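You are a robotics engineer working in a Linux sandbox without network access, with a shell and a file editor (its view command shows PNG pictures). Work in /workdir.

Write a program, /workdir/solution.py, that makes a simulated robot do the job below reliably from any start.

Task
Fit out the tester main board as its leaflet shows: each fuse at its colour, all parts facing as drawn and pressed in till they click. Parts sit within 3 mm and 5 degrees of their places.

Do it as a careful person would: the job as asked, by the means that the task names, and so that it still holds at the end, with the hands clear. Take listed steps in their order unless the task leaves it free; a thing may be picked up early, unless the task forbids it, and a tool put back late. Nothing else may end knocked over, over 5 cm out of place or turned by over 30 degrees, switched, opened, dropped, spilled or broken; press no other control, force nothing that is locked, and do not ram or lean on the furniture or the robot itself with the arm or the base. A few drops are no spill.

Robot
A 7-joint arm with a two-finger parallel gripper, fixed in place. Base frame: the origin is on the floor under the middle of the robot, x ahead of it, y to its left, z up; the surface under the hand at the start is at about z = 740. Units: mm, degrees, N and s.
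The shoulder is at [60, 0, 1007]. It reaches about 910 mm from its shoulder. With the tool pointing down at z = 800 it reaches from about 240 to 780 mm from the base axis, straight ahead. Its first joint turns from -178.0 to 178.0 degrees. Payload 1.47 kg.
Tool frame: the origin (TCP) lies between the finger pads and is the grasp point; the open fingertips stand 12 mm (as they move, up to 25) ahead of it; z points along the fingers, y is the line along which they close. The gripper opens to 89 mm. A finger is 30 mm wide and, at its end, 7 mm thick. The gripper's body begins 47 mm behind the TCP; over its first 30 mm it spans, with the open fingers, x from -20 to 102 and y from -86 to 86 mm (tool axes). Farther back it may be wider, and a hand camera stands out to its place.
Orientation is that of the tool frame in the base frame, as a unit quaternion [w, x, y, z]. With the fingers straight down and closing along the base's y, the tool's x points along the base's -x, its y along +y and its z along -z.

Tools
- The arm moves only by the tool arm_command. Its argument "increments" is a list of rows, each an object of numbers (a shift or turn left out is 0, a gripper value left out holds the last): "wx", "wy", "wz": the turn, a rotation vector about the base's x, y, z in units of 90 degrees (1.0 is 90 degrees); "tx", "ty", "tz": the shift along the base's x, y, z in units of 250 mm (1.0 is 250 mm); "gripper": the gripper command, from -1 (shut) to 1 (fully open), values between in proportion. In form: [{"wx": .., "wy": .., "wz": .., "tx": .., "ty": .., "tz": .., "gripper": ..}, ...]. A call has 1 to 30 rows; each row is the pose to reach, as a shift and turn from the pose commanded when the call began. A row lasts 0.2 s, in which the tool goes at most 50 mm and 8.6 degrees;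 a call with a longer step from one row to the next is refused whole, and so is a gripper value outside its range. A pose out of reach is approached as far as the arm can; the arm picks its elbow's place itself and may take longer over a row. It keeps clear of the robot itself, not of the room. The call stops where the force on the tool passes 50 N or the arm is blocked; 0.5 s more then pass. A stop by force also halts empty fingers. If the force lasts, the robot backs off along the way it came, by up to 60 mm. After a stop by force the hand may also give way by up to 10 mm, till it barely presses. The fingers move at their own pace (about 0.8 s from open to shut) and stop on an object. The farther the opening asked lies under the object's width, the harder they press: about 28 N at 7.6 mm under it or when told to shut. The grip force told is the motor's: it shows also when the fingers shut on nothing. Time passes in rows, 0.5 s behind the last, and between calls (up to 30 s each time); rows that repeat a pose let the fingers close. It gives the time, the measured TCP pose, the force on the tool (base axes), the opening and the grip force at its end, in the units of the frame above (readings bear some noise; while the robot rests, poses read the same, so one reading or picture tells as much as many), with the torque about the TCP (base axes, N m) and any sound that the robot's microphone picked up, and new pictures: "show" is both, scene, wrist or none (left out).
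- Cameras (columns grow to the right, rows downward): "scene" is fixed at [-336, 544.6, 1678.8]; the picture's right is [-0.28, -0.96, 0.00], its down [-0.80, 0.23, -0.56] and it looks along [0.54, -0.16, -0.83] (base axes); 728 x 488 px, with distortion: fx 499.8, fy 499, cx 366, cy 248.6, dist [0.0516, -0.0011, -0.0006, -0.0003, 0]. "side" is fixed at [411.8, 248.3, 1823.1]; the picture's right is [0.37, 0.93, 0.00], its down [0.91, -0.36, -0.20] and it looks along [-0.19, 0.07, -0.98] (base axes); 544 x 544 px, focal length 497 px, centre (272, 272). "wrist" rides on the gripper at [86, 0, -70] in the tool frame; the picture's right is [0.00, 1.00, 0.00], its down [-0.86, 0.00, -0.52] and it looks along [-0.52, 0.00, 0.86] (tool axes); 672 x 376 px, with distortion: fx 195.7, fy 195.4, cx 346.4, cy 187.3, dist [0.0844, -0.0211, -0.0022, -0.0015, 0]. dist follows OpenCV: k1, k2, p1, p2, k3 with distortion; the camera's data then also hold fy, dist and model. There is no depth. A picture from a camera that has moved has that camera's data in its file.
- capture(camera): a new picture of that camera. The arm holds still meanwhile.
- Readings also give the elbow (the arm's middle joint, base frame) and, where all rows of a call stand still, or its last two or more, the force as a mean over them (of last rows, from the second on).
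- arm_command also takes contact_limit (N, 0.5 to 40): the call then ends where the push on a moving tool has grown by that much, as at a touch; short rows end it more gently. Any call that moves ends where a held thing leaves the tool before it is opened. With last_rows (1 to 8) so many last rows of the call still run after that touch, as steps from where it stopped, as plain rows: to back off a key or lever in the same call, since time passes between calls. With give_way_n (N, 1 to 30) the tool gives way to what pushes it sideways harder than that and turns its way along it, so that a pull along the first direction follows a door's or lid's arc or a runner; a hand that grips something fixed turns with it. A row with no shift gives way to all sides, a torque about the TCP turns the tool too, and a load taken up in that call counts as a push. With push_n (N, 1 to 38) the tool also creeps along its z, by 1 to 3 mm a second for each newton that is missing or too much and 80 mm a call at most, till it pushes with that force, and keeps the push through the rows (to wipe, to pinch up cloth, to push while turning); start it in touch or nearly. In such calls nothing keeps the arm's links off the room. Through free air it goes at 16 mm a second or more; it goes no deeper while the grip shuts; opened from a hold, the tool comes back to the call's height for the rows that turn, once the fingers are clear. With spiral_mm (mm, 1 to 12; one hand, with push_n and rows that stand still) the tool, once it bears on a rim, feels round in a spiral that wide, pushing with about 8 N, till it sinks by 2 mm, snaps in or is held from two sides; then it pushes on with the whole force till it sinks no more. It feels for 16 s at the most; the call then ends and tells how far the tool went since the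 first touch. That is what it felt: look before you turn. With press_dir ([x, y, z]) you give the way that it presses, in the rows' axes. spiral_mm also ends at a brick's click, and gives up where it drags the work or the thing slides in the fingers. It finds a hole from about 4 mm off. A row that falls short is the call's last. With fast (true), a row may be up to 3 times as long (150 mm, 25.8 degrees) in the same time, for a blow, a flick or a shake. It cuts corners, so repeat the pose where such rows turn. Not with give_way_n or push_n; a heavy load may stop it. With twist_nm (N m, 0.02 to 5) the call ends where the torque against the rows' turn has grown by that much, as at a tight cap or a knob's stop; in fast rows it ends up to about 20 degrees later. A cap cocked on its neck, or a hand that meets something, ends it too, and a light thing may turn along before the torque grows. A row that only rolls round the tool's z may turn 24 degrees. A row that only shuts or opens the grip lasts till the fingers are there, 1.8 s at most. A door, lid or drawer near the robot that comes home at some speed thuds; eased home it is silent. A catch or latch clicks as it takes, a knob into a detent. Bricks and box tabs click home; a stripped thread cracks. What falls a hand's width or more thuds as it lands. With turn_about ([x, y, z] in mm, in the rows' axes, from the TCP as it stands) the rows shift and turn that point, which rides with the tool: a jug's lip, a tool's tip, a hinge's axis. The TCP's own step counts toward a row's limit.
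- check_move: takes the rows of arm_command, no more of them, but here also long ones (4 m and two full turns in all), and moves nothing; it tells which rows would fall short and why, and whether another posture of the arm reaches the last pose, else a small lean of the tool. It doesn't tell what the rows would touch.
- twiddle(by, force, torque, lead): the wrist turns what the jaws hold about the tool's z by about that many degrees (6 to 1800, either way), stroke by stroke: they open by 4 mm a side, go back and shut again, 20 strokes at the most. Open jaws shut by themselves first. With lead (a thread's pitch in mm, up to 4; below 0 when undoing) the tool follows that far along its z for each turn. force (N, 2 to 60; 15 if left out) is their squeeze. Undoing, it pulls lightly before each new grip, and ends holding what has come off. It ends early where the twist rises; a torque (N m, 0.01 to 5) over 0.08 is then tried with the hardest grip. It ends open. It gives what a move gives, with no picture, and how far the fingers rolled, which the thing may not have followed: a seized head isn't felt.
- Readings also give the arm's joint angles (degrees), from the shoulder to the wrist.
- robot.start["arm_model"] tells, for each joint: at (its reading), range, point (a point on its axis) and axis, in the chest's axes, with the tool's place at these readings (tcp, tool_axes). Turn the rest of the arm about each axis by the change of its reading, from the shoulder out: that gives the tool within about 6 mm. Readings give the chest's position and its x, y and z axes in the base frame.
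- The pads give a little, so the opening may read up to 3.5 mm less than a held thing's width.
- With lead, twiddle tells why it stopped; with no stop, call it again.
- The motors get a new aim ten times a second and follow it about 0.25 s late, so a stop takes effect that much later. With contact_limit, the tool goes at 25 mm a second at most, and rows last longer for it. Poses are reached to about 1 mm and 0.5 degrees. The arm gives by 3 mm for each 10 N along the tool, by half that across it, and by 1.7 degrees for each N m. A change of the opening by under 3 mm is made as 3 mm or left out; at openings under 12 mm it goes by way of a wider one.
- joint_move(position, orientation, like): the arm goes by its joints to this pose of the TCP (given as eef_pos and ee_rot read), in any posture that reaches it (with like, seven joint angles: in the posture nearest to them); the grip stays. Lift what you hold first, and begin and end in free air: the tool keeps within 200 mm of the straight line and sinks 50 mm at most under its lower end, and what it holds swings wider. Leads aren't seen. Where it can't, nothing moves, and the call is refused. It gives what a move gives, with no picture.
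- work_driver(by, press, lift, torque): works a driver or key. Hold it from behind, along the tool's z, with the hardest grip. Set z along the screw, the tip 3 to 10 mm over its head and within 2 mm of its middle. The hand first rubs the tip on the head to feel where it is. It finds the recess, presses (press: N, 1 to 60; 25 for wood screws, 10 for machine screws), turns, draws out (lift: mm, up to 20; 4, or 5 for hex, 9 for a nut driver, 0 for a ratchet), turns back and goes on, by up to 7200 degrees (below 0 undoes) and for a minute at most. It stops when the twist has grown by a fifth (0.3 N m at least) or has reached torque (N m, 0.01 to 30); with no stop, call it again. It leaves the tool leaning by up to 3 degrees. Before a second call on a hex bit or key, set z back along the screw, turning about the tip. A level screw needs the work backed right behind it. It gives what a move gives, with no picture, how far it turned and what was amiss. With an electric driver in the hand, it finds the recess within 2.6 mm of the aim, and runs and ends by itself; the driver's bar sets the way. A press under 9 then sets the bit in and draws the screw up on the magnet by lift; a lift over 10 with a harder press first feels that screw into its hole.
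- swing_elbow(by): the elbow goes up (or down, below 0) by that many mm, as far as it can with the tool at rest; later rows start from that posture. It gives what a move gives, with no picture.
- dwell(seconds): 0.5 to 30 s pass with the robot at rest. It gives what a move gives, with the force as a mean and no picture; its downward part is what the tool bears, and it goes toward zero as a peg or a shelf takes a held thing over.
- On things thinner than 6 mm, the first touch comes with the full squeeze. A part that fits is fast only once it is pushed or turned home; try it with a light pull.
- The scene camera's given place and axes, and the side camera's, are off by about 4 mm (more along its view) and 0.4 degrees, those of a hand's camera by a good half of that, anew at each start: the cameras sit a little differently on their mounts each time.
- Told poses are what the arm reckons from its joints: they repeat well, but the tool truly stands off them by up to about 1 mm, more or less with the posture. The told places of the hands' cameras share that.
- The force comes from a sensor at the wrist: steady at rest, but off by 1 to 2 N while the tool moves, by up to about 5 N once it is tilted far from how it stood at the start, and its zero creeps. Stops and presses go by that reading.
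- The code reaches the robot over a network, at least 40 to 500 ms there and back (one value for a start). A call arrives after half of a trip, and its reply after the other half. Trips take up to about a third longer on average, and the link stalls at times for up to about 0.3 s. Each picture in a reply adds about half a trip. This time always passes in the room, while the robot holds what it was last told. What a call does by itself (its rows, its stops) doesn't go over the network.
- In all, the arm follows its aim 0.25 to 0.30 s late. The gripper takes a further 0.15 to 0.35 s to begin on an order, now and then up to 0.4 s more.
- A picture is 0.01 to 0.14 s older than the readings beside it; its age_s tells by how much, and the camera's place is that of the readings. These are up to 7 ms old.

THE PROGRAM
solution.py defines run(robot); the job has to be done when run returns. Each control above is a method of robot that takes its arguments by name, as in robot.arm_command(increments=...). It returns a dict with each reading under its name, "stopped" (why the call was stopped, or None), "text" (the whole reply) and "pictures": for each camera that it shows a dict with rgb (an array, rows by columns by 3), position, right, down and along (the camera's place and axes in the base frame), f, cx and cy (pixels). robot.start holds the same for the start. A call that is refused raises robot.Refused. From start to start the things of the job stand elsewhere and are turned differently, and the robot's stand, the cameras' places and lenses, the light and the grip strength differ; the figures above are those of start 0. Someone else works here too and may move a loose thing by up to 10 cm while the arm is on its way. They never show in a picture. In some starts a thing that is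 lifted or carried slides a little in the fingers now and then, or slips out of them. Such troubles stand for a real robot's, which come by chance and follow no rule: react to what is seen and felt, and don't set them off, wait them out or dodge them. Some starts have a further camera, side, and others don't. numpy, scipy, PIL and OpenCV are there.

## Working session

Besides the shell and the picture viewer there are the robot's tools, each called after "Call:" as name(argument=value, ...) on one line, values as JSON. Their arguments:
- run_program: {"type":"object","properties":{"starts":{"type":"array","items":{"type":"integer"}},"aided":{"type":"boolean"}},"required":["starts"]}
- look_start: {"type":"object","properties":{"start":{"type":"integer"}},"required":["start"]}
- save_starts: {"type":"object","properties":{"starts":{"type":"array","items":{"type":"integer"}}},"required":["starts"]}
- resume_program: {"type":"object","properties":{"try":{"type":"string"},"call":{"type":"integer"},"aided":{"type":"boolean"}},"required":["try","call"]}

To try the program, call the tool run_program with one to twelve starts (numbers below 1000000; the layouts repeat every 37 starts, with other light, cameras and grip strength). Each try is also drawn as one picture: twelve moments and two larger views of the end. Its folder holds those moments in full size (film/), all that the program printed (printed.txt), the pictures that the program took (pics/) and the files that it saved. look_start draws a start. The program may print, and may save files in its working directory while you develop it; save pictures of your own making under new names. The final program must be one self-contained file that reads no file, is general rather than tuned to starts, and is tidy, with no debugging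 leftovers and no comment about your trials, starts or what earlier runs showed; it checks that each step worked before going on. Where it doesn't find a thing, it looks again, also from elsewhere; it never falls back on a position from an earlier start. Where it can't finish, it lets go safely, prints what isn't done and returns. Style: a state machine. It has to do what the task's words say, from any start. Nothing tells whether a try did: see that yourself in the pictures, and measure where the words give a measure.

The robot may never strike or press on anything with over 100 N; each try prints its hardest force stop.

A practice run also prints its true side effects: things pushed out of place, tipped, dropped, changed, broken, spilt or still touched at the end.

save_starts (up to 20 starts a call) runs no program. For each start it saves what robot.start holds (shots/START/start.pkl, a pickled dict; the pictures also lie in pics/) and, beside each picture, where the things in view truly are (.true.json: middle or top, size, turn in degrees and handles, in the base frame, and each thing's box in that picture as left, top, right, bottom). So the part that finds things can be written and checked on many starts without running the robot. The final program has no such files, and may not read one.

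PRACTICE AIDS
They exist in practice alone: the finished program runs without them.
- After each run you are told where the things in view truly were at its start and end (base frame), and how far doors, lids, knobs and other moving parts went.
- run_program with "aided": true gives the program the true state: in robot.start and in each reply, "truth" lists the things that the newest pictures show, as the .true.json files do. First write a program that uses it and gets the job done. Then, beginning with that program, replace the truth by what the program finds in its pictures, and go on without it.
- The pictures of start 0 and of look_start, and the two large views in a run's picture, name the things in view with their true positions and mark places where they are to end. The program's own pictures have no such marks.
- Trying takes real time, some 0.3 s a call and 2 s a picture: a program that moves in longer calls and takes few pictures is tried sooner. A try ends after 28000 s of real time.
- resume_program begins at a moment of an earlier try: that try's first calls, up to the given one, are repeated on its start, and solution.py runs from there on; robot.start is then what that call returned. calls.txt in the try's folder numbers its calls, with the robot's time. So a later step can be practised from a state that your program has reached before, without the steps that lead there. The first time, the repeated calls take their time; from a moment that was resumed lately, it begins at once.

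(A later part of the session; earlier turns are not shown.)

```bash
cd /workdir; sed -n 420,470p src/60_job.py; cat src/34_parts.py
```

```text
            raise Trouble("stopped while drawing the hand away")

    def recover(self):
        """Takes a held part back to where it lay; otherwise draws the hand away, to look at the place."""
        arm, place = self.arm, self.arm.tool[:3, 3] * (1, 1, 0)
        if self.holding and arm.width > 4:
            self.suspects.append(self.plan.goal[:3, 3])
            if self.plan is not self.way_back:
                self.plan = self.way_back
                return self.carry
            arm.ease_to(lifted(arm.tool, TABLE - arm.tool[2, 3]), 3)
        if self.holding:
            self.scene.drop(self.plan.part)
        self.holding, arm.load = False, arm.load[:0]
        if arm.width > 4:
            arm.grip(arm.width + 6)
        arm.line(backed(arm.tool), 8)
        if not self.surveys or self.arm.gain is None:
            return self.survey
        self.suspects.append(place)
        return self.choose

    # ------------------------------------------------------------ ending

    def check(self):
        """Looks the board over; parts that do not show in their seats count as loose again."""
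        self.checks += 1
        views = self.tour(BOARD_VIEWS)
        wrong = [part for part in self.scene.parts if part.seat is not None and not self.scene.in_seat(part, views)]
        for part in wrong:
            print(f"A {part.kind.name} does not sit right.")
            part.seat, part.pressed = None, False
            self.suspects.append(part.middle)
        self.steps = list(STEPS)
        return self.choose if wrong and self.checks < 3 else self.finish

    def finish(self):
        """Takes the open hand well clear of the board."""
        self.arm.rise(self.relief())
        self.arm.grip(89)
        self.arm.line(lifted(self.arm.tool, max(0, 150 - self.arm.tool[2, 3])))


def run(robot):
    Job(robot).run()


# ---------------------------------------------------------------- finding the parts

FACES = turn([0 * X, 90 * X, -90 * X, 180 * X, 90 * Y, -90 * Y])
QUARTER_TURNS = (about(Z, np.arange(4) * 90)[:, None] @ FACES).reshape(-1, 3, 3)


class Fit:
    """A pose of a shape and how well it explains some pictures.

    `colours` and `edges` tell how well each match; `lead` is its score's lead over other ways to lie.
    """

    def __init__(self, shape, patches, T, moves, reaches=(3, 2, 2)):
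        self.pose, self.edges = align_edges(shape, patches, T, moves, reaches)
        (evidence,), (self.area,) = evidence_for(shape, patches, self.pose[None], 1.2)
        self.colours = evidence / (self.area + 50)
        self.score, self.lead = evidence + 2.5 * self.edges * shape.typical_area, 0

    @property
    def quality(self):
        return self.colours + 2.5 * self.edges


def evidence_for(shape, patches, poses, step):
    """The evidence for poses, less a penalty for reaching into the fixtures, and the area shown."""
    score, area = np.sum([patch.match(shape, poses, step) for patch in patches], axis=0) / len(patches)
    under = TABLE - 1 - shape.lowest(poses)
    inside = -2 - ground().gap(poses, shape.core, Relief.TIGHT)
    return score - 60 * np.maximum(np.maximum(under, inside), 0), area


def improve(shape, patches, poses, moves, step=2.5, rounds=6):
    return climb(lambda tries: evidence_for(shape, patches, tries, step)[0], poses, moves, shape.middle, rounds)


def distinct(poses, scores, count, angle):
    """The best poses that differ from one another."""
    chosen = []
    for i in np.argsort(-scores)[:600]:
        if len(chosen) < count and np.all((angle_between(poses[chosen], poses[i]) > angle)
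                                          | (norm(poses[chosen, :3, 3] - poses[i, :3, 3], axis=1) > 9)):
            chosen.append(i)
    return poses[chosen]


def at_rest(shape, T):
    """The nearest pose in which the shape rests on a level top, and the moves that keep it so."""
    downs = shape.rests @ T[:3, :3].T
    T = nudged(T, np.r_[0, 0, 0, rotvec(swing(downs[downs[:, 2].argmin()], -Z))], shape.middle)
    gap = shape.lowest(T) - TABLE
    return (lifted(T, -gap), SLIDE) if gap < 5 else (T, LEVEL)


def judge(kind, patches, poses, trust=0):
    """The best fit near some poses: as they are, turned back to front, or laid to rest.

    Fits that face as the first pose does have their score raised by `trust`.
    """
    shape, first = kind.shape, poses[0]
    if not kind.reversible:
        poses = np.concatenate([poses, poses @ HALF_TURN])
    poses = distinct(*improve(shape, patches, poses, 1.3 * FREE), 4, 15)
    fits = [Fit(shape, patches, T, FREE) for T in poses]
    for T, moves in [at_rest(shape, fit.pose) for fit in fits]:
        fits.append(Fit(shape, patches, improve(shape, patches, T[None], moves)[0][0], moves))
        fits[-1].score *= 1.03
    for fit in fits:
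        fit.score += trust * (kind.turned(fit.pose, first) < 60)
    best = max(fits, key=lambda fit: fit.score)
    best.lead = best.score - max([0] + [fit.score for fit in fits if kind.turned(fit.pose, best.pose) > 30])
    return best


def search(kind, patches, point):
    """The best fit of a kind of part near a point, however it may lie; None if nothing comes close."""
    shape, rng = kind.shape, np.random.default_rng(1)
    body = shape.corners[0].mean(0)
    level = (about(Z, np.arange(0, 360, 12))[:, None] @ FACES).reshape(-1, 3, 3)
    R = np.concatenate([np.tile(level, (6, 1, 1)), Rotation.random(2000, random_state=1).as_matrix()])
    poses = pose(R, point + rng.normal(size=(len(R), 3)) * 3.5 - R @ body)
    poses = distinct(poses, evidence_for(shape, patches[:4], poses, 4.5)[0], 40, 25)
    poses, scores = improve(shape, patches[:4], poses, 4 * FREE, 4.5, 7)
    if scores.max() < 200:
        return None
    rolled = poses[scores.argmax()] @ pose(QUARTER_TURNS, shape.middle - QUARTER_TURNS @ shape.middle)
    poses = np.concatenate([distinct(poses, scores, 8, 25), rolled])
    return judge(kind, patches, distinct(*improve(shape, patches, poses, 2.5 * FREE, 3.5), 4, 25))


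def fit_in_hand(kind, view, bodies, expected, tool):
    """The fit of a held part where it is expected, unless it is clearly back to front or has slid.

    One view tells little along its line of sight, so a part is taken to slide along the fingers only.
    """
    shape, (_, y, z) = kind.shape, tool[:3, :3].T
    middle = apply(expected, shape.middle[None])[0]
    patches = [view.patch(middle, 42, 2).against(bodies)]
    across = np.c_[[np.cross(y, unit(middle - view.eye)), 0.2 * y], np.zeros((2, 3))]
    along_pads = np.c_[[0.2 * y, z, 0 * y], np.outer((0, 0, 3), y)]
    still, reversed_fit = (Fit(shape, patches, T, across) for T in (expected, expected @ HALF_TURN))
    seeds = distinct(*improve(shape, patches, np.array([expected] * 4), 3 * along_pads, 2.5, 8), 2, 8)
    rivals = [(reversed_fit, 0.3)]
    for fit in (Fit(shape, patches, T, along_pads) for T in seeds):
        straight = (fit.pose - expected)[:3, 3] @ z > 2.5 and angle_between(fit.pose, expected) < 4
        rivals.append((fit, 0.45 if straight else 0.93))
    better = [fit for fit, lead in rivals if fit.score > still.score + lead * shape.typical_area]
    return max([still] + better, key=lambda fit: fit.score)


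def can_lie_at(point):
    """Whether a part can have its middle at a point; those drawn on the leaflet seem to lie in or behind it."""
    x, y, _ = apply(inv(LEAFLET_POSE), point[None])[0]
    free = Relief([(SURROUNDINGS, np.eye(4))]).gap(pose(p=point * (1, 1, 0)), TABLE * Z[None], Relief.TIGHT) >= 0
    return free and (abs(x) > 195 or y < -3)


class Part:
    """A part on the bench: where it lies, the views taken since it got there, its seat once it is in."""

    def __init__(self, kind, fit, views):
        self.kind, self.shape, self.fit, self.pose, self.views = kind, kind.shape, fit, fit.pose, list(views)
        self.seat, self.examined, self.pressed = None, False, False
        self.moves, self.places, self.failed_grasps = 0, [], []

    @property
    def doubtful(self):
        return not self.examined and (self.fit.lead < 250 or self.fit.quality < 1.3 * self.kind.believable)

    @property
    def middle(self):
        return apply(self.pose, self.shape.middle[None])[0]


class Scene:
    """What is known to stand on the bench."""

    def __init__(self):
        self.foams, self.foam_homes = [(shape, pose(p=place)) for shape, place in FOAMS], None
        self.parts, self.gone = [], []

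    def bodies(self, *without):
        return FIXTURES + self.foams + [(part.shape, part.pose) for part in self.parts if part not in without]

    def loose(self):
        return [part for part in self.parts if part.seat is None]

    def free_seats(self, kind):
        return [seat for seat in kind.seats if not any(part.seat is seat for part in self.parts)]

    def open_seats(self, part):
        """The free seats for a part on which no other part lies."""
        others = Relief([(other.shape, other.pose) for other in self.loose() if other is not part])
        return [seat for seat in self.free_seats(part.kind) if others.gap(seat, part.shape.skin(4.5)[0], Relief.SNUG) > 0]

    def missing(self, kind):
        return len(kind.seats) - sum(part.kind is kind for part in self.parts)

    def wedge(self, part):
        """For a fuse with a blade stuck in a foam beside its pockets, the move that takes that foam home."""
        for (shape, T), home, pockets in zip(self.foams, self.foam_homes, POCKETS):
            ends = apply(inv(T) @ part.pose, BLADE_ENDS)
            in_foam = ((ends > shape.bounds[0]) & (ends < shape.bounds[1] + Z)).all(1)
            in_pocket = (abs(ends[:, None, :2] - pockets[:, :2]) < pockets[:, 2:] / 2 + 2.5).all(2).any(1)
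            if part.kind in FUSES and part.pose[2, 2] > 0.85 and (in_foam & ~in_pocket).sum() > 1:
                return home @ inv(T)

    def stray_pink(self, view):
        """How many pixels of a view are pink where no foam that lies on the table can show."""
        foams = [(shape, slide_to_fit([view], shape, T, 7) if view.spots(T[:3, 3])[1] else T) for shape, T in self.foams]
        pink = PAINT["pink"]
        stray = (colour_table().argmax(1)[colour_numbers(view.rgb)] == pink) & (view.draw(foams)[1] != pink)
        return cv2.erode(np.uint8(stray & (view.blind == 0)), np.ones((5, 5), np.uint8)).sum()

    def seat_under(self, part):
        """The free seat in which a part stands, if any."""
        for seat in self.free_seats(part.kind):
            if norm((part.pose - seat)[:3, 3] * (2, 2, 1)) < 6.5 and part.kind.turned(part.pose, seat) < 12:
                return seat

    def drop(self, part):
        """Forgets where a part is."""
        self.parts.remove(part)
        self.gone.append(part)

    def recall(self, part):
        """Gives a part that has been found anew the history of the nearest one of its kind that was lost."""
        lost = [old for old in self.gone if old.kind is part.kind]
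        if lost:
            old = min(lost, key=lambda old: norm(old.middle - part.middle))
            part.moves, part.places, part.failed_grasps = old.moves, old.places, old.failed_grasps
            part.pressed = old.pressed
            self.gone.remove(old)

    def patches(self, views, point, without=None):
        """Cut-outs round a point from the nearest views that show it, each from another side."""
        chosen = []
        for view in nearest_views(views, point, 12):
            if len(chosen) < 6 and all(unit(view.eye - point) @ unit(other.eye - point) < 0.99 for other in chosen):
                chosen.append(view)
        return [view.patch(point, 42, 1.5).against(self.bodies(without)) for view in chosen]

    def refit(self, part, toppled=False):
        """Fits a part to its views anew, if it may have toppled also in all other ways to lie."""
        patches = self.patches(part.views, part.middle, part)
        if patches:
            part.fit = judge(part.kind, patches, part.pose[None], 300 * (part.moves > 0))
            rival = toppled and search(part.kind, patches, part.middle)
            if rival and rival.score > part.fit.score + 100:
                part.fit = rival
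            part.pose = part.fit.pose

    def votes(self, views, points, paints):
        """How far the views agree that each point has each paint, where nothing known has it."""
        total, count = np.zeros((len(points), len(paints))), np.ones((len(points), 1))
        for view in views:
            spot, shown = view.spots(points)
            if shown.any():
                depth, gain = view.evidence(self.bodies(), paints)
                gain = cv2.GaussianBlur(np.maximum(gain, 0), (0, 0), 2).reshape(gain.shape)
                shown &= view.local(points)[:, 2] < depth[spot]
                weight = (shown * (200 / norm(points - view.eye, axis=1)) ** 2)[:, None]
                total, count = total + weight * np.sqrt(gain[spot] / 3), count + weight
        return total / count

    def wanted(self, kind):
        """Whether parts of a kind are missing, not counting those that fit badly."""
        sure = [part for part in self.parts if part.kind is kind and part.fit.quality > 1.4 * kind.believable]
        return self.missing(kind) > 0 or len(sure) < len(kind.seats)

    def discover(self, views, low=(-400, -195), high=(405, 215)):
        """Adds the missing parts that the views show between two corners of the bench."""
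        kinds, known = [kind for kind in KINDS if self.missing(kind) > 0], len(self.parts)
        paints = sorted({kind.paint for kind in KINDS})
        points = grid(np.arange(low[0], high[0], 5), np.arange(low[1], high[1], 5), np.arange(TABLE + 4, 46, 5))
        votes, searches = self.votes(views, points, paints), 0
        while searches < 50:
            votes[:, [not any(self.wanted(kind) for kind in kinds if kind.paint == paint) for paint in paints]] = 0
            i, j = np.unravel_index(votes.argmax(), votes.shape)
            if votes[i, j] < 0.27:
                break
            likely = [kind for kind in kinds if votes[i, paints.index(kind.paint)] > 0.6 * votes[i, j]]
            votes[norm(points - points[i], axis=1) < 16, j] = 0
            patches = self.patches(views, points[i])
            if not patches or np.median([patch.central(paints[j]) for patch in patches]) < 0.5:
                continue
            searches += 1
            fits = [(search(kind, patches, points[i]), kind) for kind in likely]
            fit, kind = max(fits, key=lambda found: found[0].score if found[0] else 0)
            if fit and fit.quality > kind.believable:
                part = Part(kind, fit, views)
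                if can_lie_at(part.middle):
                    self.parts.append(part)
                near = abs(apply(inv(fit.pose), points) - kind.shape.middle) - kind.shape.size / 2
                votes[near.max(1) < 4] = 0
                votes[near.max(1) < 14, j] *= 0.6
        for part in self.parts[known:]:
            self.refit(part)
        for part in sorted(self.parts[known:], key=lambda part: part.fit.quality):
            if self.missing(part.kind) < 0 or part.fit.quality < part.kind.believable:
                self.parts.remove(part)
        for part in self.parts[known:]:
            self.recall(part)

    def start_over(self, views):
        """Finds the foams anew, and all loose parts but those that show where they were put."""
        self.foams = [(shape, slide_to_fit(views, shape, T, 14)) for shape, T in self.foams]
        self.foam_homes = self.foam_homes or [T for _, T in self.foams]
        for part in self.loose():
            if not (part.moves and self.shows(part, views)):
                self.drop(part)
        self.discover(views)

    def revise(self, views, point):
        """Refits or drops the loose things near a point, and finds those that have come there."""
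        for i, (shape, T) in enumerate(self.foams):
            if len(views) > 1 and (abs(apply(inv(T), point[None])) < shape.size / 2)[0, :2].all():
                self.foams[i] = shape, slide_to_fit(views, shape, T, 7)
        for part in self.loose():
            if norm((part.middle - point)[:2]) < 60 and len(self.patches(views, part.middle, part)) > 1:
                part.views = views + [view for view in part.views if self.shows(part, views)]
                self.refit(part, norm((part.middle - point)[:2]) < 25)
                if part.fit.quality < 1.3 * part.kind.believable:
                    self.drop(part)
        known = len(self.parts)
        self.discover(views, np.maximum(point[:2] - 130, (-400, -195)), np.minimum(point[:2] + 130, (405, 215)))
        for part in self.parts[known:] + [part for part in self.parts if norm((part.middle - point)[:2]) < 30]:
            part.examined = norm((part.middle - point)[:2]) < 60

    def shows(self, part, views):
        """Whether some views show a part just where it is thought to be."""
        patches = self.patches(views, part.middle, part)
        fit = patches and Fit(part.shape, patches, part.pose, FREE)
        return bool(fit) and fit.quality > 1.2 * part.kind.believable and norm((fit.pose - part.pose)[:3, 3]) < 2

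    def confirm(self, part, view):
        """Whether one view shows a part about where it is thought to be; if so, corrects its place."""
        patches = self.patches([view], part.middle, part)
        if not patches:
            return False
        slid = improve(part.shape, patches, part.pose[None], 2 * SLIDE)[0][0]
        fits = [Fit(part.shape, patches, T, SLIDE) for T in (part.pose, slid)]
        fit = fits[int(fits[1].score > 1.1 * fits[0].score)]
        if fit.quality > part.kind.believable:
            part.pose, part.views = fit.pose, part.views + [view]
        return fit.quality > part.kind.believable

    def put(self, part, T):
        """Notes that a part has been moved; it then comes first in the list."""
        part.places.append(part.pose)
        part.pose, part.views, part.failed_grasps, part.examined, part.pressed = T, [], [], True, False
        self.parts.insert(0, self.parts.pop(self.parts.index(part)))

    def in_seat(self, part, views):
        """Whether some views show a part right down in its seat and facing as it should."""
        patches = self.patches(views, part.middle, part)
        if not patches:
            return True
        fit, *rivals = (Fit(part.shape, patches, T, FREE) for T in (part.pose, part.pose @ HALF_TURN, lifted(part.pose, 4)))
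        best = max([fit] + [rival for rival in rivals if rival.score > 1.1 * fit.score], key=lambda fit: fit.score)
        return (best.quality > 0.6 * part.kind.believable and norm((best.pose - part.seat)[:3, 3]) < 2.6
                and part.kind.turned(best.pose, part.seat) < 8)
```

```bash
cd /workdir; cat src/40_arm.py; cat dev/rp.py; cat dev/hook.py
```

```text
# ---------------------------------------------------------------- the arm

class Kinematics:
    """Forward and inverse kinematics for many postures at once, in any one frame."""
    MAST = (-100, 168, 0)
    LOWEST, LEAST_BEND = (-180, -55, -180, -180, -180, -60, -180), 10

    def __init__(self, start, base):
        model = start["arm_model"]
        chest = base @ pose(np.array(start["chest axes"]).T, start["chest position"])
        self.zero, self.limits = np.array(model["at"]), np.array(model["range"])
        self.points = apply(chest, np.array(model["point"]))
        self.axes = unit(np.array(model["axis"]) @ chest[:3, :3].T)
        self.tool = chest @ pose(np.array(model["tool_axes"]).T, model["tcp"])
        self.chest, self.shoulder, self.mast = chest, self.points[0], apply(chest, np.array([self.MAST]))[0]
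        self.limits[:, 0] = np.maximum(self.limits[:, 0], self.LOWEST)
        self.easy = self.limits + (25, -25)
        self.easy[5, 0] = self.LEAST_BEND

    def forward(self, q):
        """Tool poses, and a point on each joint's axis and its direction."""
        R = turn((q - self.zero)[..., None] * self.axes)
        links = pose(R, self.points - (R @ self.points[:, :, None])[..., 0])
        for i in range(1, 7):
            links[:, i] = links[:, i - 1] @ links[:, i]
        points = apply(links, self.points[:, None])[:, :, 0]
        return links[:, 6] @ self.tool, points, (links[..., :3, :3] @ self.axes[:, :, None])[..., 0]

    def strain(self, q):
        """How awkward postures are, and the slope of that."""
        weight = np.array([0, 0, 1 / 60, 0, 1 / 110, 0, 1 / 250]) ** 2
        over = (q - np.clip(q, *self.easy.T)) / 15
        return (weight * q * q + over ** 2).sum(1), 2 * weight * q + over / 7.5

    def clear(self, joints, relief):
        """Whether the links, given by the points on the joints' axes, are clear of the stand's mast and the bench."""
        share = np.linspace(0, 1, 8)[:, None]
        links = np.concatenate([(1 - share) * joints[:, [a]] + share * joints[:, [b]] for a, b in ((1, 3), (3, 5), (5, 6))], 1)
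        ball = 55 * unit(grid((-1, 0, 1), (-1, 0, 1), (-1, -0.01)))
        return ((norm((links - self.mast)[..., :2], axis=2) > 85).all(1)
                & (relief.gap(pose(p=links[:, [13, 14, 15, 23]]), ball, Relief.WIDE) > 5).all(1))

    def solve(self, goal, q, steps=30, relax=True):
        """Postures that reach the goals, starting from q, and whether each does."""
        for left in range(steps, -1, -1):
            tool, points, axes = self.forward(q)
            spin = rotvec(goal[..., :3, :3] @ tool[:, :3, :3].swapaxes(1, 2))
            error = np.c_[(goal[..., :3, 3] - tool[:, :3, 3]) / 300, np.radians(spin)]
            if left == 0:
                return q, norm(error, axis=1) < 2e-3
            Jt = np.concatenate([np.cross(axes, tool[:, None, :3, 3] - points) / 300, axes], 2)
            J = Jt.swapaxes(1, 2)
            ease = np.clip(-150 * self.strain(q)[1], -10, 10) * (relax and left > 6)
            ease = np.radians(ease)[..., None]
            step = ease + Jt @ np.linalg.solve(J @ Jt + 1e-3 * np.eye(6), error[..., None] - J @ ease)
            step = np.degrees(step[..., 0])
            step /= np.maximum(1, abs(step).max(1, keepdims=True) / 25)
            q = np.clip(q + step, self.limits[:, 0] + 5, self.limits[:, 1] - 5)

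    def postures(self, goals):
        """Several postures for each goal, and their strain; infinite where one fails or can't lift the tool clear."""
        seeds = np.array([[swing, 0, -swing, 90, twist, 60, roll] for roll in (-110, 0, 110)
                          for swing, twist in ((0, 0), (-25, 50), (25, -50))], float)
        wrist = (goals[:, :3, 3] - 200 * goals[:, :3, 2] - self.shoulder) @ self.chest[:3, :3]
        q = np.tile(seeds, (len(goals), 1, 1))
        q[..., 0] += np.degrees(np.arctan2(wrist[:, 1], wrist[:, 0]))[:, None]
        goals = np.repeat(goals, len(seeds), 0)
        q, ok = self.solve(goals, q.reshape(-1, 7))
        ok &= self.solve(lifted(backed(goals), np.maximum(78 - goals[:, 2, 3], -15)), q, 8, False)[1]
        strain = np.where(ok, self.strain(q)[0], np.inf)
        return q.reshape(-1, len(seeds), 7), strain.reshape(-1, len(seeds))


@lru_cache(None)
def finger_points(width, opening):
    """Points on the space that the fingers' ends sweep as they shut from an opening to a width."""
    tip, inner, outer = finger_tip(width), width / 2 + 0.8, opening / 2
    pieces = (((-15.5, 15.5), (inner, outer + 7), (tip - 30, tip)),
              ((-10, 10), (outer + 7, outer + 15), (tip - 30, tip - 9)))
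    shape = Shape(*[box("black", x, side * np.array(y), z) for x, y, z in pieces for side in (-1, 1)])
    return np.concatenate([shape.wire(5)[0], shape.corners.reshape(-1, 3)])


@lru_cache(None)
def body_points(opening):
    """Points on the rest of the hand."""
    links = finger_shape(opening)
    points = np.concatenate([PALM.skin(22)[0], PALM.wire(22)[0], PALM.corners.reshape(-1, 3),
                             links.corners.reshape(-1, 3), links.wire(20)[0]])
    points = points[points[:, 2] < -12]
    return points[np.unique(np.round(points / 9), axis=0, return_index=True)[1]]


def way_out(tools):
    """The steepest way up that open fingers can take without brushing what stands between them."""
    return unit(Z - tools[..., 2, 1, None] * tools[..., :3, 1])


def backed(tools, distance=25):
    return pose(p=distance * way_out(tools)) @ tools


class Trouble(Exception):
    """A step did not go as planned."""


class Arm:
    """The robot, commanded in the bench frame."""
    HOVER, CRUISE = 48, 95

    def __init__(self, robot):
        self.robot, self.reply = robot, robot.start
        self.mount, self.gain, self.bias, self.load = np.eye(4), None, np.zeros(3), np.zeros((0, 3))
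        self.refused, self.clicks = np.zeros((0, 7)), 0
        self.use_bench(np.eye(4))

    def use_bench(self, bench):
        self.bench, self.model = bench, Kinematics(self.robot.start, inv(bench))
        column = Shape(box("white", span(0, 170), span(0, 170), (-300, 70)))
        self.column = column, pose(self.model.chest[:3, :3], self.model.shoulder)

    def relief(self, bodies):
        """All that the arm has to keep clear of, given the bodies on the bench."""
        return Relief(bodies + [(SURROUNDINGS, np.eye(4)), self.column])

    @property
    def tool(self):
        rotation = Rotation.from_quat(np.roll(self.reply["ee_rot"], -1))
        return inv(self.bench) @ pose(rotation.as_matrix(), self.reply["eef_pos"] + self.bias)

    @property
    def joints(self):
        return np.array(self.reply["joint angles"])

    @property
    def width(self):
        return self.reply["grip_width"]

    @property
    def force(self):
        return self.bench[:3, :3].T @ self.reply.get("mean force", self.reply["contact_force"])

    @property
    def outline(self):
        """Points on the hand and on what it holds."""
        opening = round(self.width)
        return np.concatenate([finger_points(opening, opening), body_points(opening), self.load])

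    def look(self, fingers_hidden=True):
        """A new view from the hand's camera, whose place also corrects the told place of the tool."""
        view = View.of(self.robot.capture(camera="wrist")["pictures"]["wrist"], inv(self.bench))
        self.bias = self.bias + self.bench[:3, :3] @ (view.camera @ inv(LENS) - self.tool)[:3, 3]
        view.camera = view.camera @ self.mount
        view.hide_hand(self.width if fingers_hidden else None, inv(LENS @ self.mount))
        if self.gain is not None:
            balance(view, self.gain)
        return view

    def note(self, reply):
        """Takes in a reply of the robot; gives the reason if it stopped."""
        self.reply = reply
        heard = [line for line in reply["text"].splitlines() if line.startswith("heard")]
        self.clicks += any("snap" in line or "click" in line for line in heard)
        if len(self.load) and self.width < 4:
            self.load = self.load[:0]
            raise Trouble("the part slipped out of the fingers")
        return reply["stopped"]

    def command(self, rows, **options):
        return self.note(self.robot.arm_command(increments=rows, **options))

    def wait(self, seconds):
        self.note(self.robot.dwell(seconds=seconds))

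    def grip(self, opening):
        self.command([{"gripper": float(np.clip(opening / 44.4 - 1, -1, 1))}])

    def line(self, goal, step=35, **options):
        """Moves straight; gives the reason if the robot stopped on the way."""
        shift = self.bench[:3, :3] @ (goal - self.tool)[:3, 3]
        spin = self.bench[:3, :3] @ rotvec(goal[:3, :3] @ self.tool[:3, :3].T)
        count = int(min(max(norm(shift) / step, norm(spin) / 8), 29)) + 1
        rows = np.outer(np.arange(1, count + 1) / count, np.r_[shift / 250, spin / 90]).tolist()
        return self.command([dict(zip(("tx", "ty", "tz", "wx", "wy", "wz"), row)) for row in rows], **options)

    def ease_to(self, goal, force, way=None):
        """Comes down on a pose, along the fingers' way out unless told another, till it touches with a force.

        Gives the distance that is left.
        """
        entry = backed(goal) if way is None else pose(p=12 * way) @ goal
        if entry[2, 3] > self.tool[2, 3] - 3 or not self.line(entry, contact_limit=force + 2):
            self.line(goal, 6, contact_limit=force)
        return norm((goal - self.tool)[:3, 3])

    def nudge(self, shift):
        """Shifts the place that the motors aim at, and rests there to feel the force."""
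        return self.command([dict(zip(("tx", "ty", "tz"), (self.bench[:3, :3] @ shift / 250).tolist()))] * 3)

    def push_down(self, floor, force, zero):
        """Pushes down till it clicks, gets below a height or takes a force, then eases off.

        The arm yields askew under load, which would jam the pins; so each step also gives way sideways.
        """
        clicks, aim, felt = self.clicks, self.tool[:3, 3], self.force - zero
        for _ in range(25):
            if self.clicks > clicks or self.tool[2, 3] < floor or felt[2] > force:
                break
            step = np.r_[np.clip(felt[:2] / 4, -1.5, 1.5), -2.2]
            if self.nudge(step):
                return
            aim, felt = aim + step, self.force - zero
        if felt[2] > 4:
            self.nudge(self.tool[:3, 3] - aim)

    def feel_in(self):
        """Feels round for the slots under what is held, till it sinks into them."""
        self.command([{"tz": 0.0}] * 4, push_n=9, spiral_mm=2.5, press_dir=[0, 0, -1])

    def at(self, goal, tolerance=2.5):
        return norm((goal - self.tool)[:3, 3]) < tolerance and angle_between(goal, self.tool) < tolerance

    def inward(self, point):
        """The level direction from a point toward the shoulder."""
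        return unit((self.model.shoulder - point) * (1, 1, 0))

    def over(self, T, relief):
        """The lowest pose straight over T that is well clear of everything."""
        lowest = apply(T, self.outline)[:, 2].min()
        return lifted(T, max(0, self.HOVER - lowest, 12 - relief.gap(T, self.outline, Relief.WIDE)))

    def aloft(self, T, posture, relief):
        """A pose over T that the arm can swing to and from, and its posture.

        It is as near to cruising height as the arm gets, and more upright where the wrist
        would be straight or the elbow folded.
        """
        lean = rotvec(swing(T[:3, 2], -Z))
        angles, shares = grid(np.minimum((0, 15, 30, 50), norm(lean)), np.linspace(1, 0, 5)).T
        tools = pose(turn(np.outer(angles, lean) / (norm(lean) + 1e-6)) @ T[:3, :3], T[:3, 3])
        tools = lifted(tools, shares * np.maximum(0, self.CRUISE - apply(tools, self.outline)[..., 2].min(1)))
        q, reached = self.model.solve(tools, np.tile(posture, (len(tools), 1)), 12, False)
        cost = np.maximum(25 - abs(q[:, 5]), 0) + np.maximum(q[:, 3] - 150, 0) + angles / 3 - 60 * shares
        cost[~reached | (angles > 0) & ((shares < 0.4) | (relief.gap(tools, self.outline, Relief.WIDE) < 8))] = np.inf
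        return (tools[cost.argmin()], q[cost.argmin()]) if cost.min() < np.inf else (T, posture)

    def rise(self, relief):
        """Lifts the hand straight up and on aloft; tells whether it is then clear of everything."""
        clear = self.over(self.tool, relief)
        top = self.aloft(clear, self.joints, relief)[0]
        legs = (clear, top) if angle_between(clear, top) > 1 else (top,)
        stopped = any(self.line(goal, 20) for goal in legs if not self.at(goal, 4))
        if not stopped and self.tool[2, 3] < clear[2, 3] - 6:
            self.line(pose(p=30 * self.inward(clear[:3, 3])) @ clear, 6, contact_limit=7)
        return self.tool[2, 3] > clear[2, 3] - 6

    def postures(self, goals, relief):
        """Several postures for each goal, and their strain (infinite where one fails or collides)."""
        q, strain = self.model.postures(goals)
        clear = self.model.clear(self.model.forward(q.reshape(-1, 7))[1], relief).reshape(strain.shape)
        clear &= (abs(q[:, :, None] - self.refused).max(3) > 15).all(2)
        return q, np.where(clear, strain, np.inf)

    def routes(self, goal, posture):
        """Lists of postures to pass through on the way to a goal, the most direct first."""
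        yield posture[None]
        for rise, shares in itertools.product((0, 25, 55, 90, 140, 200), ([0.5], [0, 1], [0.33, 0.67], [0, 0.5, 1])):
            shares = np.array(shares)[:, None]
            q = self.joints + shares * (posture - self.joints)
            places = self.tool[:3, 3] + shares * (goal - self.tool)[:3, 3] + rise * Z
            q, reached = self.model.solve(pose(self.model.forward(q)[0][:, :3, :3], places), q, 10, False)
            if reached.all():
                yield np.concatenate([q, posture[None]])

    def safe(self, route, relief, over_table):
        """Whether a route stays in free air and, if asked, keeps the tool over the table."""
        stops = np.concatenate([self.joints[None], route])
        q = np.concatenate([np.linspace(a, b, int(abs(b - a).max() / 2.5) + 3)[1:] for a, b in zip(stops, stops[1:])])
        tools, joints, _ = self.model.forward(q)
        places, ends = tools[:, :2, 3], tools[[0, -1], :2, 3]
        low, high = np.minimum(ends.min(0) - 12, (-370, -140)), np.maximum(ends.max(0) + 12, (360, 170))
        if over_table and ((places < low) | (places > high)).any():
            return False
        lowest = apply(tools, self.outline)[..., 2].min()
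        return (lowest > self.HOVER - 14 and relief.gap(tools, self.outline, Relief.WIDE).min() > 4
                and self.model.clear(joints[len(joints) // 8:], relief).all())

    def travel(self, goal, posture, relief):
        """Goes through free air to a pose, in the posture nearest to a given one; tells whether there was a way.

        Moves by the joints may sag, so they begin and end high up.
        """
        if not self.rise(relief):
            raise Trouble("stopped while lifting")
        (nearest,), (reached,) = self.model.solve(goal, posture[None], 12, False)
        top, nearest = self.aloft(goal, nearest, relief)
        routes = (route for over_table in (True, False)[len(self.load) == 0:] for route in self.routes(top, nearest)
                  if self.safe(route, relief, over_table))
        for route in itertools.islice(routes, 3 * int(reached)):
            if all(map(self.swing_to, [*self.model.forward(route)[0][:-1], top], route)):
                if not self.at(goal, 4) and self.line(goal, 20):
                    raise Trouble("stopped on the way down")
                return True
        self.refused = np.vstack([self.refused[-15:], posture])
        return False

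    def swing_to(self, goal, posture):
        """Moves by the joints, unless the robot refuses."""
        goal = self.bench @ goal
        try:
            reply = self.robot.joint_move(
                position=(goal[:3, 3] - self.bias).tolist(), like=posture.tolist(),
                orientation=np.roll(Rotation.from_matrix(goal[:3, :3]).as_quat(), 1).tolist())
        except self.robot.Refused:
            return False
        if self.note(reply):
            raise Trouble("stopped on the way")
        return True

    def aim(self, tools, relief, costs=0):
        """Goes to the handiest of some poses, or as low over it as is safe; tells whether it could."""
        tools = np.array([self.over(T, relief) for T in tools])
        q, strain = self.postures(tools, relief)
        cost = np.where(strain < 4, strain, np.inf) + (abs(q - self.joints).max(2) / 110) ** 2 + np.reshape(costs, (-1, 1))
        for _ in range(3):
            best = np.unravel_index(cost.argmin(), cost.shape)
            if cost[best] < np.inf and self.travel(tools[best[0]], q[best], relief):
                return True
            cost[abs(q - q[best]).max(2) < 25] = np.inf
        return False
from det import *
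from PIL import Image
class Run:
    def __init__(s,d):
        s.d=sorted(glob.glob(f'/workdir/runs/{d}*'))[0]; s.E=[]; f=open(s.d+'/events.pkl','rb')
        while True:
            try: s.E.append(pickle.load(f))
            except Exception: break
        s.files=[f for f in sorted(glob.glob(s.d+'/pics/*_wrist.png'),key=lambda f:int(f.split('/')[-1].split('_')[0])) if not f.endswith('/000_wrist.png')]
        s.looks={e['n']:e for e in s.E if e['tag']=='look'}; s.first=next((e for e in s.E if e['tag']=='survey'),None)
    def view(s,n):
        e=s.looks[n]; f=s.files[n-1]; p=json.load(open(f[:-3]+'json')); p['rgb']=np.array(Image.open(f).convert('RGB'))
        c=e if e['gain'] is not None else s.first
        v=View.of(p,inv(c['bench'])); v.camera=v.camera@c['mount']; v.hide_hand(e['width'] if e['hidden'] else None,inv(LENS@c['mount'])); balance(v,c['gain']); v.n=n; return v
    def scene(s,e):
        sc=Scene(); sc.foams=[(S,T) for (S,_),T in zip(FOAMS,e['foams'])]; sc.foam_homes=list(e['foams']); sc.parts=[mkpart(KINDS[k],T) for k,T,_ in e['parts']]
        for p,(k,T,seated) in zip(sc.parts,e['parts']):
            if seated: p.seat=min(p.kind.seats,key=lambda S:norm((S-T)[:3,3]))
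        return sc,(None if e['part'] is None else sc.parts[e['part']])
    def inhand(s,n):
        e=next(e for e in s.E if e['tag']=='inhand' and e['n']==n); sc,p=s.scene(e); v=s.view(n)
        return e,p,v,sc.bodies(p)+[(finger_shape(round(e['width'])),e['tool'])]
def show(p,k=2): return cv2.resize((255*(p.rgb.clip(0,255)/255)**.75).astype(np.uint8),None,fx=k,fy=k,interpolation=cv2.INTER_CUBIC)
if __name__=='__main__':
    r=Run(sys.argv[2]); ims=[]
    for n in map(int,sys.argv[3:]):
        if sys.argv[1]=='h':
            e,p,v,b=r.inhand(n); q=v.patch(apply(e['expected'],p.shape.middle[None])[0],32,3).against(b)
            ims+=[show(q,1),overlay(q,p.shape,e['expected'],1),overlay(q,p.shape,e['fit'],1)]
        elif sys.argv[1]=='p':
            e=r.looks[n]; sc,p=r.scene(e); q=r.view(n).patch(p.middle,48,2).against(sc.bodies(p)); ims+=[show(q,1),overlay(q,p.shape,p.pose,1)]
        else: ims.append(show(r.view(n),1))
    sheet(ims,2 if sys.argv[1]=='f' else 6,'/tmp/a.png')


# ================= DEV HOOK
import pickle as _pk, time as _tm, traceback as _tb
_L=open('log.txt','a',buffering=1); _E=[]; _n=[0]
def _log(*a): print(*[str([float(f'{v:.1f}') if abs(v)<30 else int(round(v)) for v in x.ravel()]).replace(' ','').replace('.0,',',').replace('.0]',']') if isinstance(x,np.ndarray) else (f'{x:.2f}' if isinstance(x,(float,np.floating)) else x) for x in a],file=_L)
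def _dev(A,B): return np.r_[(A-B)[:3,3],rotvec(A[:3,:3]@B[:3,:3].T)]
def _desc(p):
    g=p.grasp; a=p.part.pose@g['pose']; b=p.goal@g['pose']; lean=lambda T:f"{np.degrees(np.arccos(min(1,-T[2,2])))*np.sign(T[2,0]+1e-6):.0f}"
    return f"{p.part.kind.name} {p.part.middle.round().astype(int).tolist()} up{p.part.pose[2,:3].round(1).tolist()} ".replace(', ',',')+f"{'SKEW ' if np.isnan(g['width']) else ''}{'xyz'[abs(g['pose'][:3,1]).argmax()]} h{g['hold']:.0f} +{g['opening']-g['span']} {lean(a)}>{lean(b)} s{p.score:.1f} "+(p.manner.upper()+' ')*(p.manner!='pick')+(f'IN {p.seat[0,3]:.0f}' if p.seat is not None else f"park{p.goal[:2,3].round().astype(int).tolist()} up{p.goal[2,:3].round().astype(int).tolist()}".replace(' ',''))
def _snap(tag,**k):
    j=_J[0]; _E.append(dict(tag=tag,n=_n[0],parts=[(KINDS.index(p.kind),p.pose.copy(),p.seat is not None) for p in j.scene.parts],foams=[T for _,T in j.scene.foams],bench=j.arm.bench,mount=j.arm.mount,gain=j.arm.gain,tool=j.arm.tool,joints=j.arm.joints,width=j.arm.width,
        part=j.scene.parts.index(j.plan.part) if j.plan and j.plan.part in j.scene.parts else None,grasp=j.plan and j.plan.grasp.copy(),goal=j.plan and j.plan.goal,**k)); _pk.dump(_E[-1],_P); _P.flush()
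_P=open('events.pkl','ab'); _J=[]
def _wrap(o,name,after=None,before=None):
    f=getattr(o,name) if not isinstance(o,dict) else o[name]
    def g(*a,**k):
        pre=before(*a,**k) if before else None
        t=_tm.process_time(); r=f(*a,**k)
        if after: after(r,pre,_tm.process_time()-t,*a,**k)
        return r
    g.__name__=name
    o.__setitem__(name,g) if isinstance(o,dict) else setattr(o,name,g)
def _looked(v,pre,t,arm,**k): _n[0]+=1; v.n=_n[0]; _snap('look',camera=v.camera,hidden=k.get('fingers_hidden',True))
_wrap(Arm,'look',_looked); _wrap(Job,'__init__',before=lambda j,r:_J.append(j))
_wrap(Job,'next_plan',lambda p,pre,t,j,due:(_log(f"[{j.arm.reply['time']:.0f}s] PLAN",p and _desc(p),f'cpu{t:.0f}',*( ['q',p.part.fit.quality,'l',int(p.part.fit.lead)] if p and not p.part.moves else [])),_snap('plan')))
def _parts(ps):
    for p in ps: _log('   ',p.kind.name,p.middle,p.pose[2,:3],'q',p.fit.quality,'l',int(p.fit.lead))
_wrap(Scene,'start_over',lambda r,pre,t,s,v:(_log('SURVEY',len(v),'parts',len(s.parts),f'cpu{t:.0f}','missing',[k.name for k in KINDS if s.missing(k)],'mount',_dev(_J[0].arm.mount,np.eye(4))),_snap('survey')))
def _rev(r,pre,t,s,v,pt):
    _log('  EXAMINE',pt,[x.n for x in v],f'cpu{t:.0f}','dropped',[(p.kind.name,p.middle.round().tolist(),round(p.fit.quality,1)) for p in pre if p not in s.parts])
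    for p in s.parts:
        if p not in pre or pre[p] is not p.pose: _log('   ','new' if p not in pre else _dev(p.pose,pre[p]),p.kind.name,p.middle,p.pose[2,:3],'q',p.fit.quality,'l',int(p.fit.lead))
    _snap('revise',point=pt)
_wrap(Scene,'revise',_rev,lambda s,v,pt:{p:p.pose for p in s.parts})
_F=[]; _wrap(Fit,'__init__',lambda r,pre,t,f,*a,**k:(_F.append(f),_F.__delitem__(slice(0,-8))))
_wrap(Scene,'confirm',lambda r,pre,t,s,p,v:_log('  confirm',v.n,r,_dev(p.pose,pre)[[0,1,5]],'q',np.array([f.quality for f in _F[-2:]]),'a',int(_F[-1].area)),lambda s,p,v:p.pose)
def _inh(f,pre,t,kind,v,bodies,exp,moves):
    T=_J[0].arm.tool; _log('  inhand',v.n,_dev(inv(T)@f.pose@pose(p=kind.shape.middle),inv(T)@exp@pose(p=kind.shape.middle)),'c',f.colours,'e',f.edges,'a',int(f.area),'w',_J[0].arm.width,np.array([(x.score-_F[-1].score*0)/kind.shape.typical_area for x in _F])); _snap('inhand',expected=exp,fit=f.pose)
_wrap(globals(),'fit_in_hand',_inh,lambda *a:_F.clear())
def _ease(r,pre,t,a,goal,force,*k):
    if r>1.5 and not (force==3 and 2.5<r<5.5): _log('  ease left',r,(a.tool-goal)[:3,3],'F',np.array(a.reply['contact_force']),(a.reply['stopped'] or '')[:45])
_wrap(Arm,'ease_to',_ease)
def _push(r,pre,t,a,*x):
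    j=_J[0]; ins=j.holding; home=j.offset@j.plan.goal@j.plan.grasp['pose'] if ins else pose(a.tool[:3,:3],j.plan.seat[:3,3]+(j.plan.part.shape.bounds[1,2]+finger_tip(0))*Z)
    if x and x[1] in (6,13) and a.tool[2,3]<x[0] and a.clicks==pre[2]: return
    _log(('  push' if ins else '  PRESS') if x else '  SPIRAL',a.clicks>pre[2],x[1] if x else '','from',(pre[0]-home)[:3,3],'to',_dev(a.tool,home),f"{a.reply['time']-pre[1]:.0f}s",'Fmax',max(_N,key=lambda f:f[2])-x[2] if x and _N else '',(a.reply['stopped'] or '')[17:50])
_N=[]; _wrap(Arm,'nudge',lambda r,pre,t,a,s:_N.append(a.force))
for _m in ('push_down','feel_in'): _wrap(Arm,_m,_push,lambda a,*x:(a.tool,a.reply['time'],a.clicks,_N.clear()))
_wrap(Planner,'slide_out',lambda r,*x:r[:2].any() and _log('  slide',r))
def _cmd(r,pre,t,a,*x,**k):
    s=a.reply['stopped']; h=[l for l in a.reply['text'].split('\n') if l.startswith('heard')]
    if 'push_n' not in k and (h and h!=['heard: snap'] or s and 'as much as was asked' not in s): _log('  !!',s and s[:100],h,a.tool[:3,3],'w',a.width,'F',np.array(a.reply['contact_force']),a.joints.round())
_wrap(Arm,'command',_cmd)
def _sw(r,pre,t,a,g,q):
    if r and a.reply['time']-pre[0]>3.5+abs(a.joints-pre[1]).max()/40: _log('  detour?',a.reply['time']-pre[0],pre[1].round(),a.joints.round())
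    if not r or abs(a.joints-q).max()>15 or 'heard' in a.reply['text']: _log('  swing',r,q.round(),a.joints.round(),[l for l in a.reply['text'].split('\n') if l.startswith('heard')])
_wrap(Arm,'swing_to',_sw,lambda a,g,q:(a.reply['time'],a.joints))
_wrap(Trouble,'__init__',before=lambda e,m:_log('  TROUBLE',m,_J[0].arm.tool[:3,3],'w',_J[0].arm.width,(_J[0].arm.reply.get('stopped') or '')[:90],_J[0].arm.joints.round()))
def _car(j):
    p=j.plan
    if getattr(j,'_seen',None) is not p and _E[-1]['tag']!='plan' and not any(e['tag']=='plan' for e in _E[-2:]): _log('  replan','BACK' if p is j.way_back else _desc(p))
    if not np.isnan(p.grasp['width']) and abs(j.arm.width-p.grasp['width'])>1.2: _log('  width',j.arm.width,p.grasp['width'])
_wrap(Job,'carry',before=_car)
_wrap(Planner,'sidesteps',lambda r,*x:_Q.__setitem__(0,r))
_wrap(Job,'lift',lambda r,pre,t,j:j.arm.reply['time']-pre>6 and _log('  LIFT',j.arm.reply['time']-pre,_Q[0]),lambda j:j.arm.reply['time'])
_Q=[0]
_wrap(Job,'lift',lambda r,pre,t,j:(abs(j.arm.width-pre)>1.5) and _log('  WIDTH',j.arm.width,pre),lambda j:float(j.plan.grasp['width']))
_wrap(Scene,'in_seat',lambda r,pre,t,s,p,v:_log('  seat',r,p.kind.name,_dev(_F[-3].pose,p.pose),'q',_F[-3].quality,'rev',_F[-2].score/_F[-3].score,'up',_F[-1].score/_F[-3].score,(_F[-1].pose-p.pose)[2,3]))
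def _wt(r,pre,t,a,s):
    _W.append(1)
    if len(_W)%12==1: _log('  wait',a.reply['time'],a.tool[:3,3],'F',a.force-_J[0].idle_force,'w',a.width)
_W=[]; _wrap(Arm,'wait',_wt)
for _m in ('hang','pull','put_aside'): _wrap(Job,_m,lambda r,pre,t,j,m=_m:_log(' ',m.upper(),'done',j.arm.reply['time']-pre),lambda j,m=_m:(_log(' ',m.upper()),j.arm.reply['time'])[1])
_wrap(Scene,'stray_pink',lambda r,pre,t,s,v:_log('  pink',v.n,int(r),_J[0].arm.tool[:3,3],_J[0].arm.reply['time']))
def _jm(robot):
    f=robot.joint_move
    def g(**k):
        try: return f(**k)
        except robot.Refused as e: _log('  refused',str(e)[:260]); raise
    robot.joint_move=g
_run=run
def run(robot):
    try: _jm(robot)
    except Exception: pass
    try: _run(robot)
    except Exception: _log(_tb.format_exc()); raise
    finally: _log('END',_J[0].arm.reply['time'],'pictures',_n[0],'cpu',_tm.process_time(),'troubles',_J[0].troubles)
def _restore(robot,run,n,shot=None):
    """a Job in the state of look n of an earlier run"""
    import glob,os
    d=glob.glob(f'/workdir/runs/{run}')[0]; f=open(d+'/events.pkl','rb')
    while True:
        e=_pk.load(f)
        if e['tag']=='look' and e['n']==n: break
    s0=_pk.load(open(d+'/start.pkl' if os.path.exists(d+'/start.pkl') else f"/workdir/shots/{run.split('start')[1]}/start.pkl",'rb'))
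    for k in ('arm_model','chest axes','chest position'): robot.start[k]=s0[k]
    j=Job(robot); a=j.arm; a.use_bench(e['bench']); a.mount,a.gain=e['mount'],e['gain']; j.surveys=1
    j.scene.foams=[(S,T) for (S,_),T in zip(FOAMS,e['foams'])]; j.scene.foam_homes=list(e['foams'])
    for k,T,seated in e['parts']:
        p=Part(KINDS[k],type('F',(),dict(pose=T,quality=4,lead=999,score=9))(),[]); p.examined=True; j.scene.parts.append(p)
        if seated: p.seat=min(p.kind.seats,key=lambda S:norm((S-T)[:3,3]))
    a.look(); j.e=e; j.part=None if e['part'] is None else j.scene.parts[e['part']]
    return j
_wrap(Job,'__init__',lambda r,pre,t,j,robot:_pk.dump({k:v for k,v in robot.start.items() if k!='pictures'},open('start.pkl','wb')))
def _sh(t,a,ref=np.eye(4)):
    r=a.reply; print(t,_dev(a.tool,ref).round(1),(a.bench[:3,:3].T@r['contact_force']).round(1),a.width,round(r['time']),(r['stopped'] or '')[:50],*[l for l in r['text'].split('\n') if l.startswith('heard')])
```

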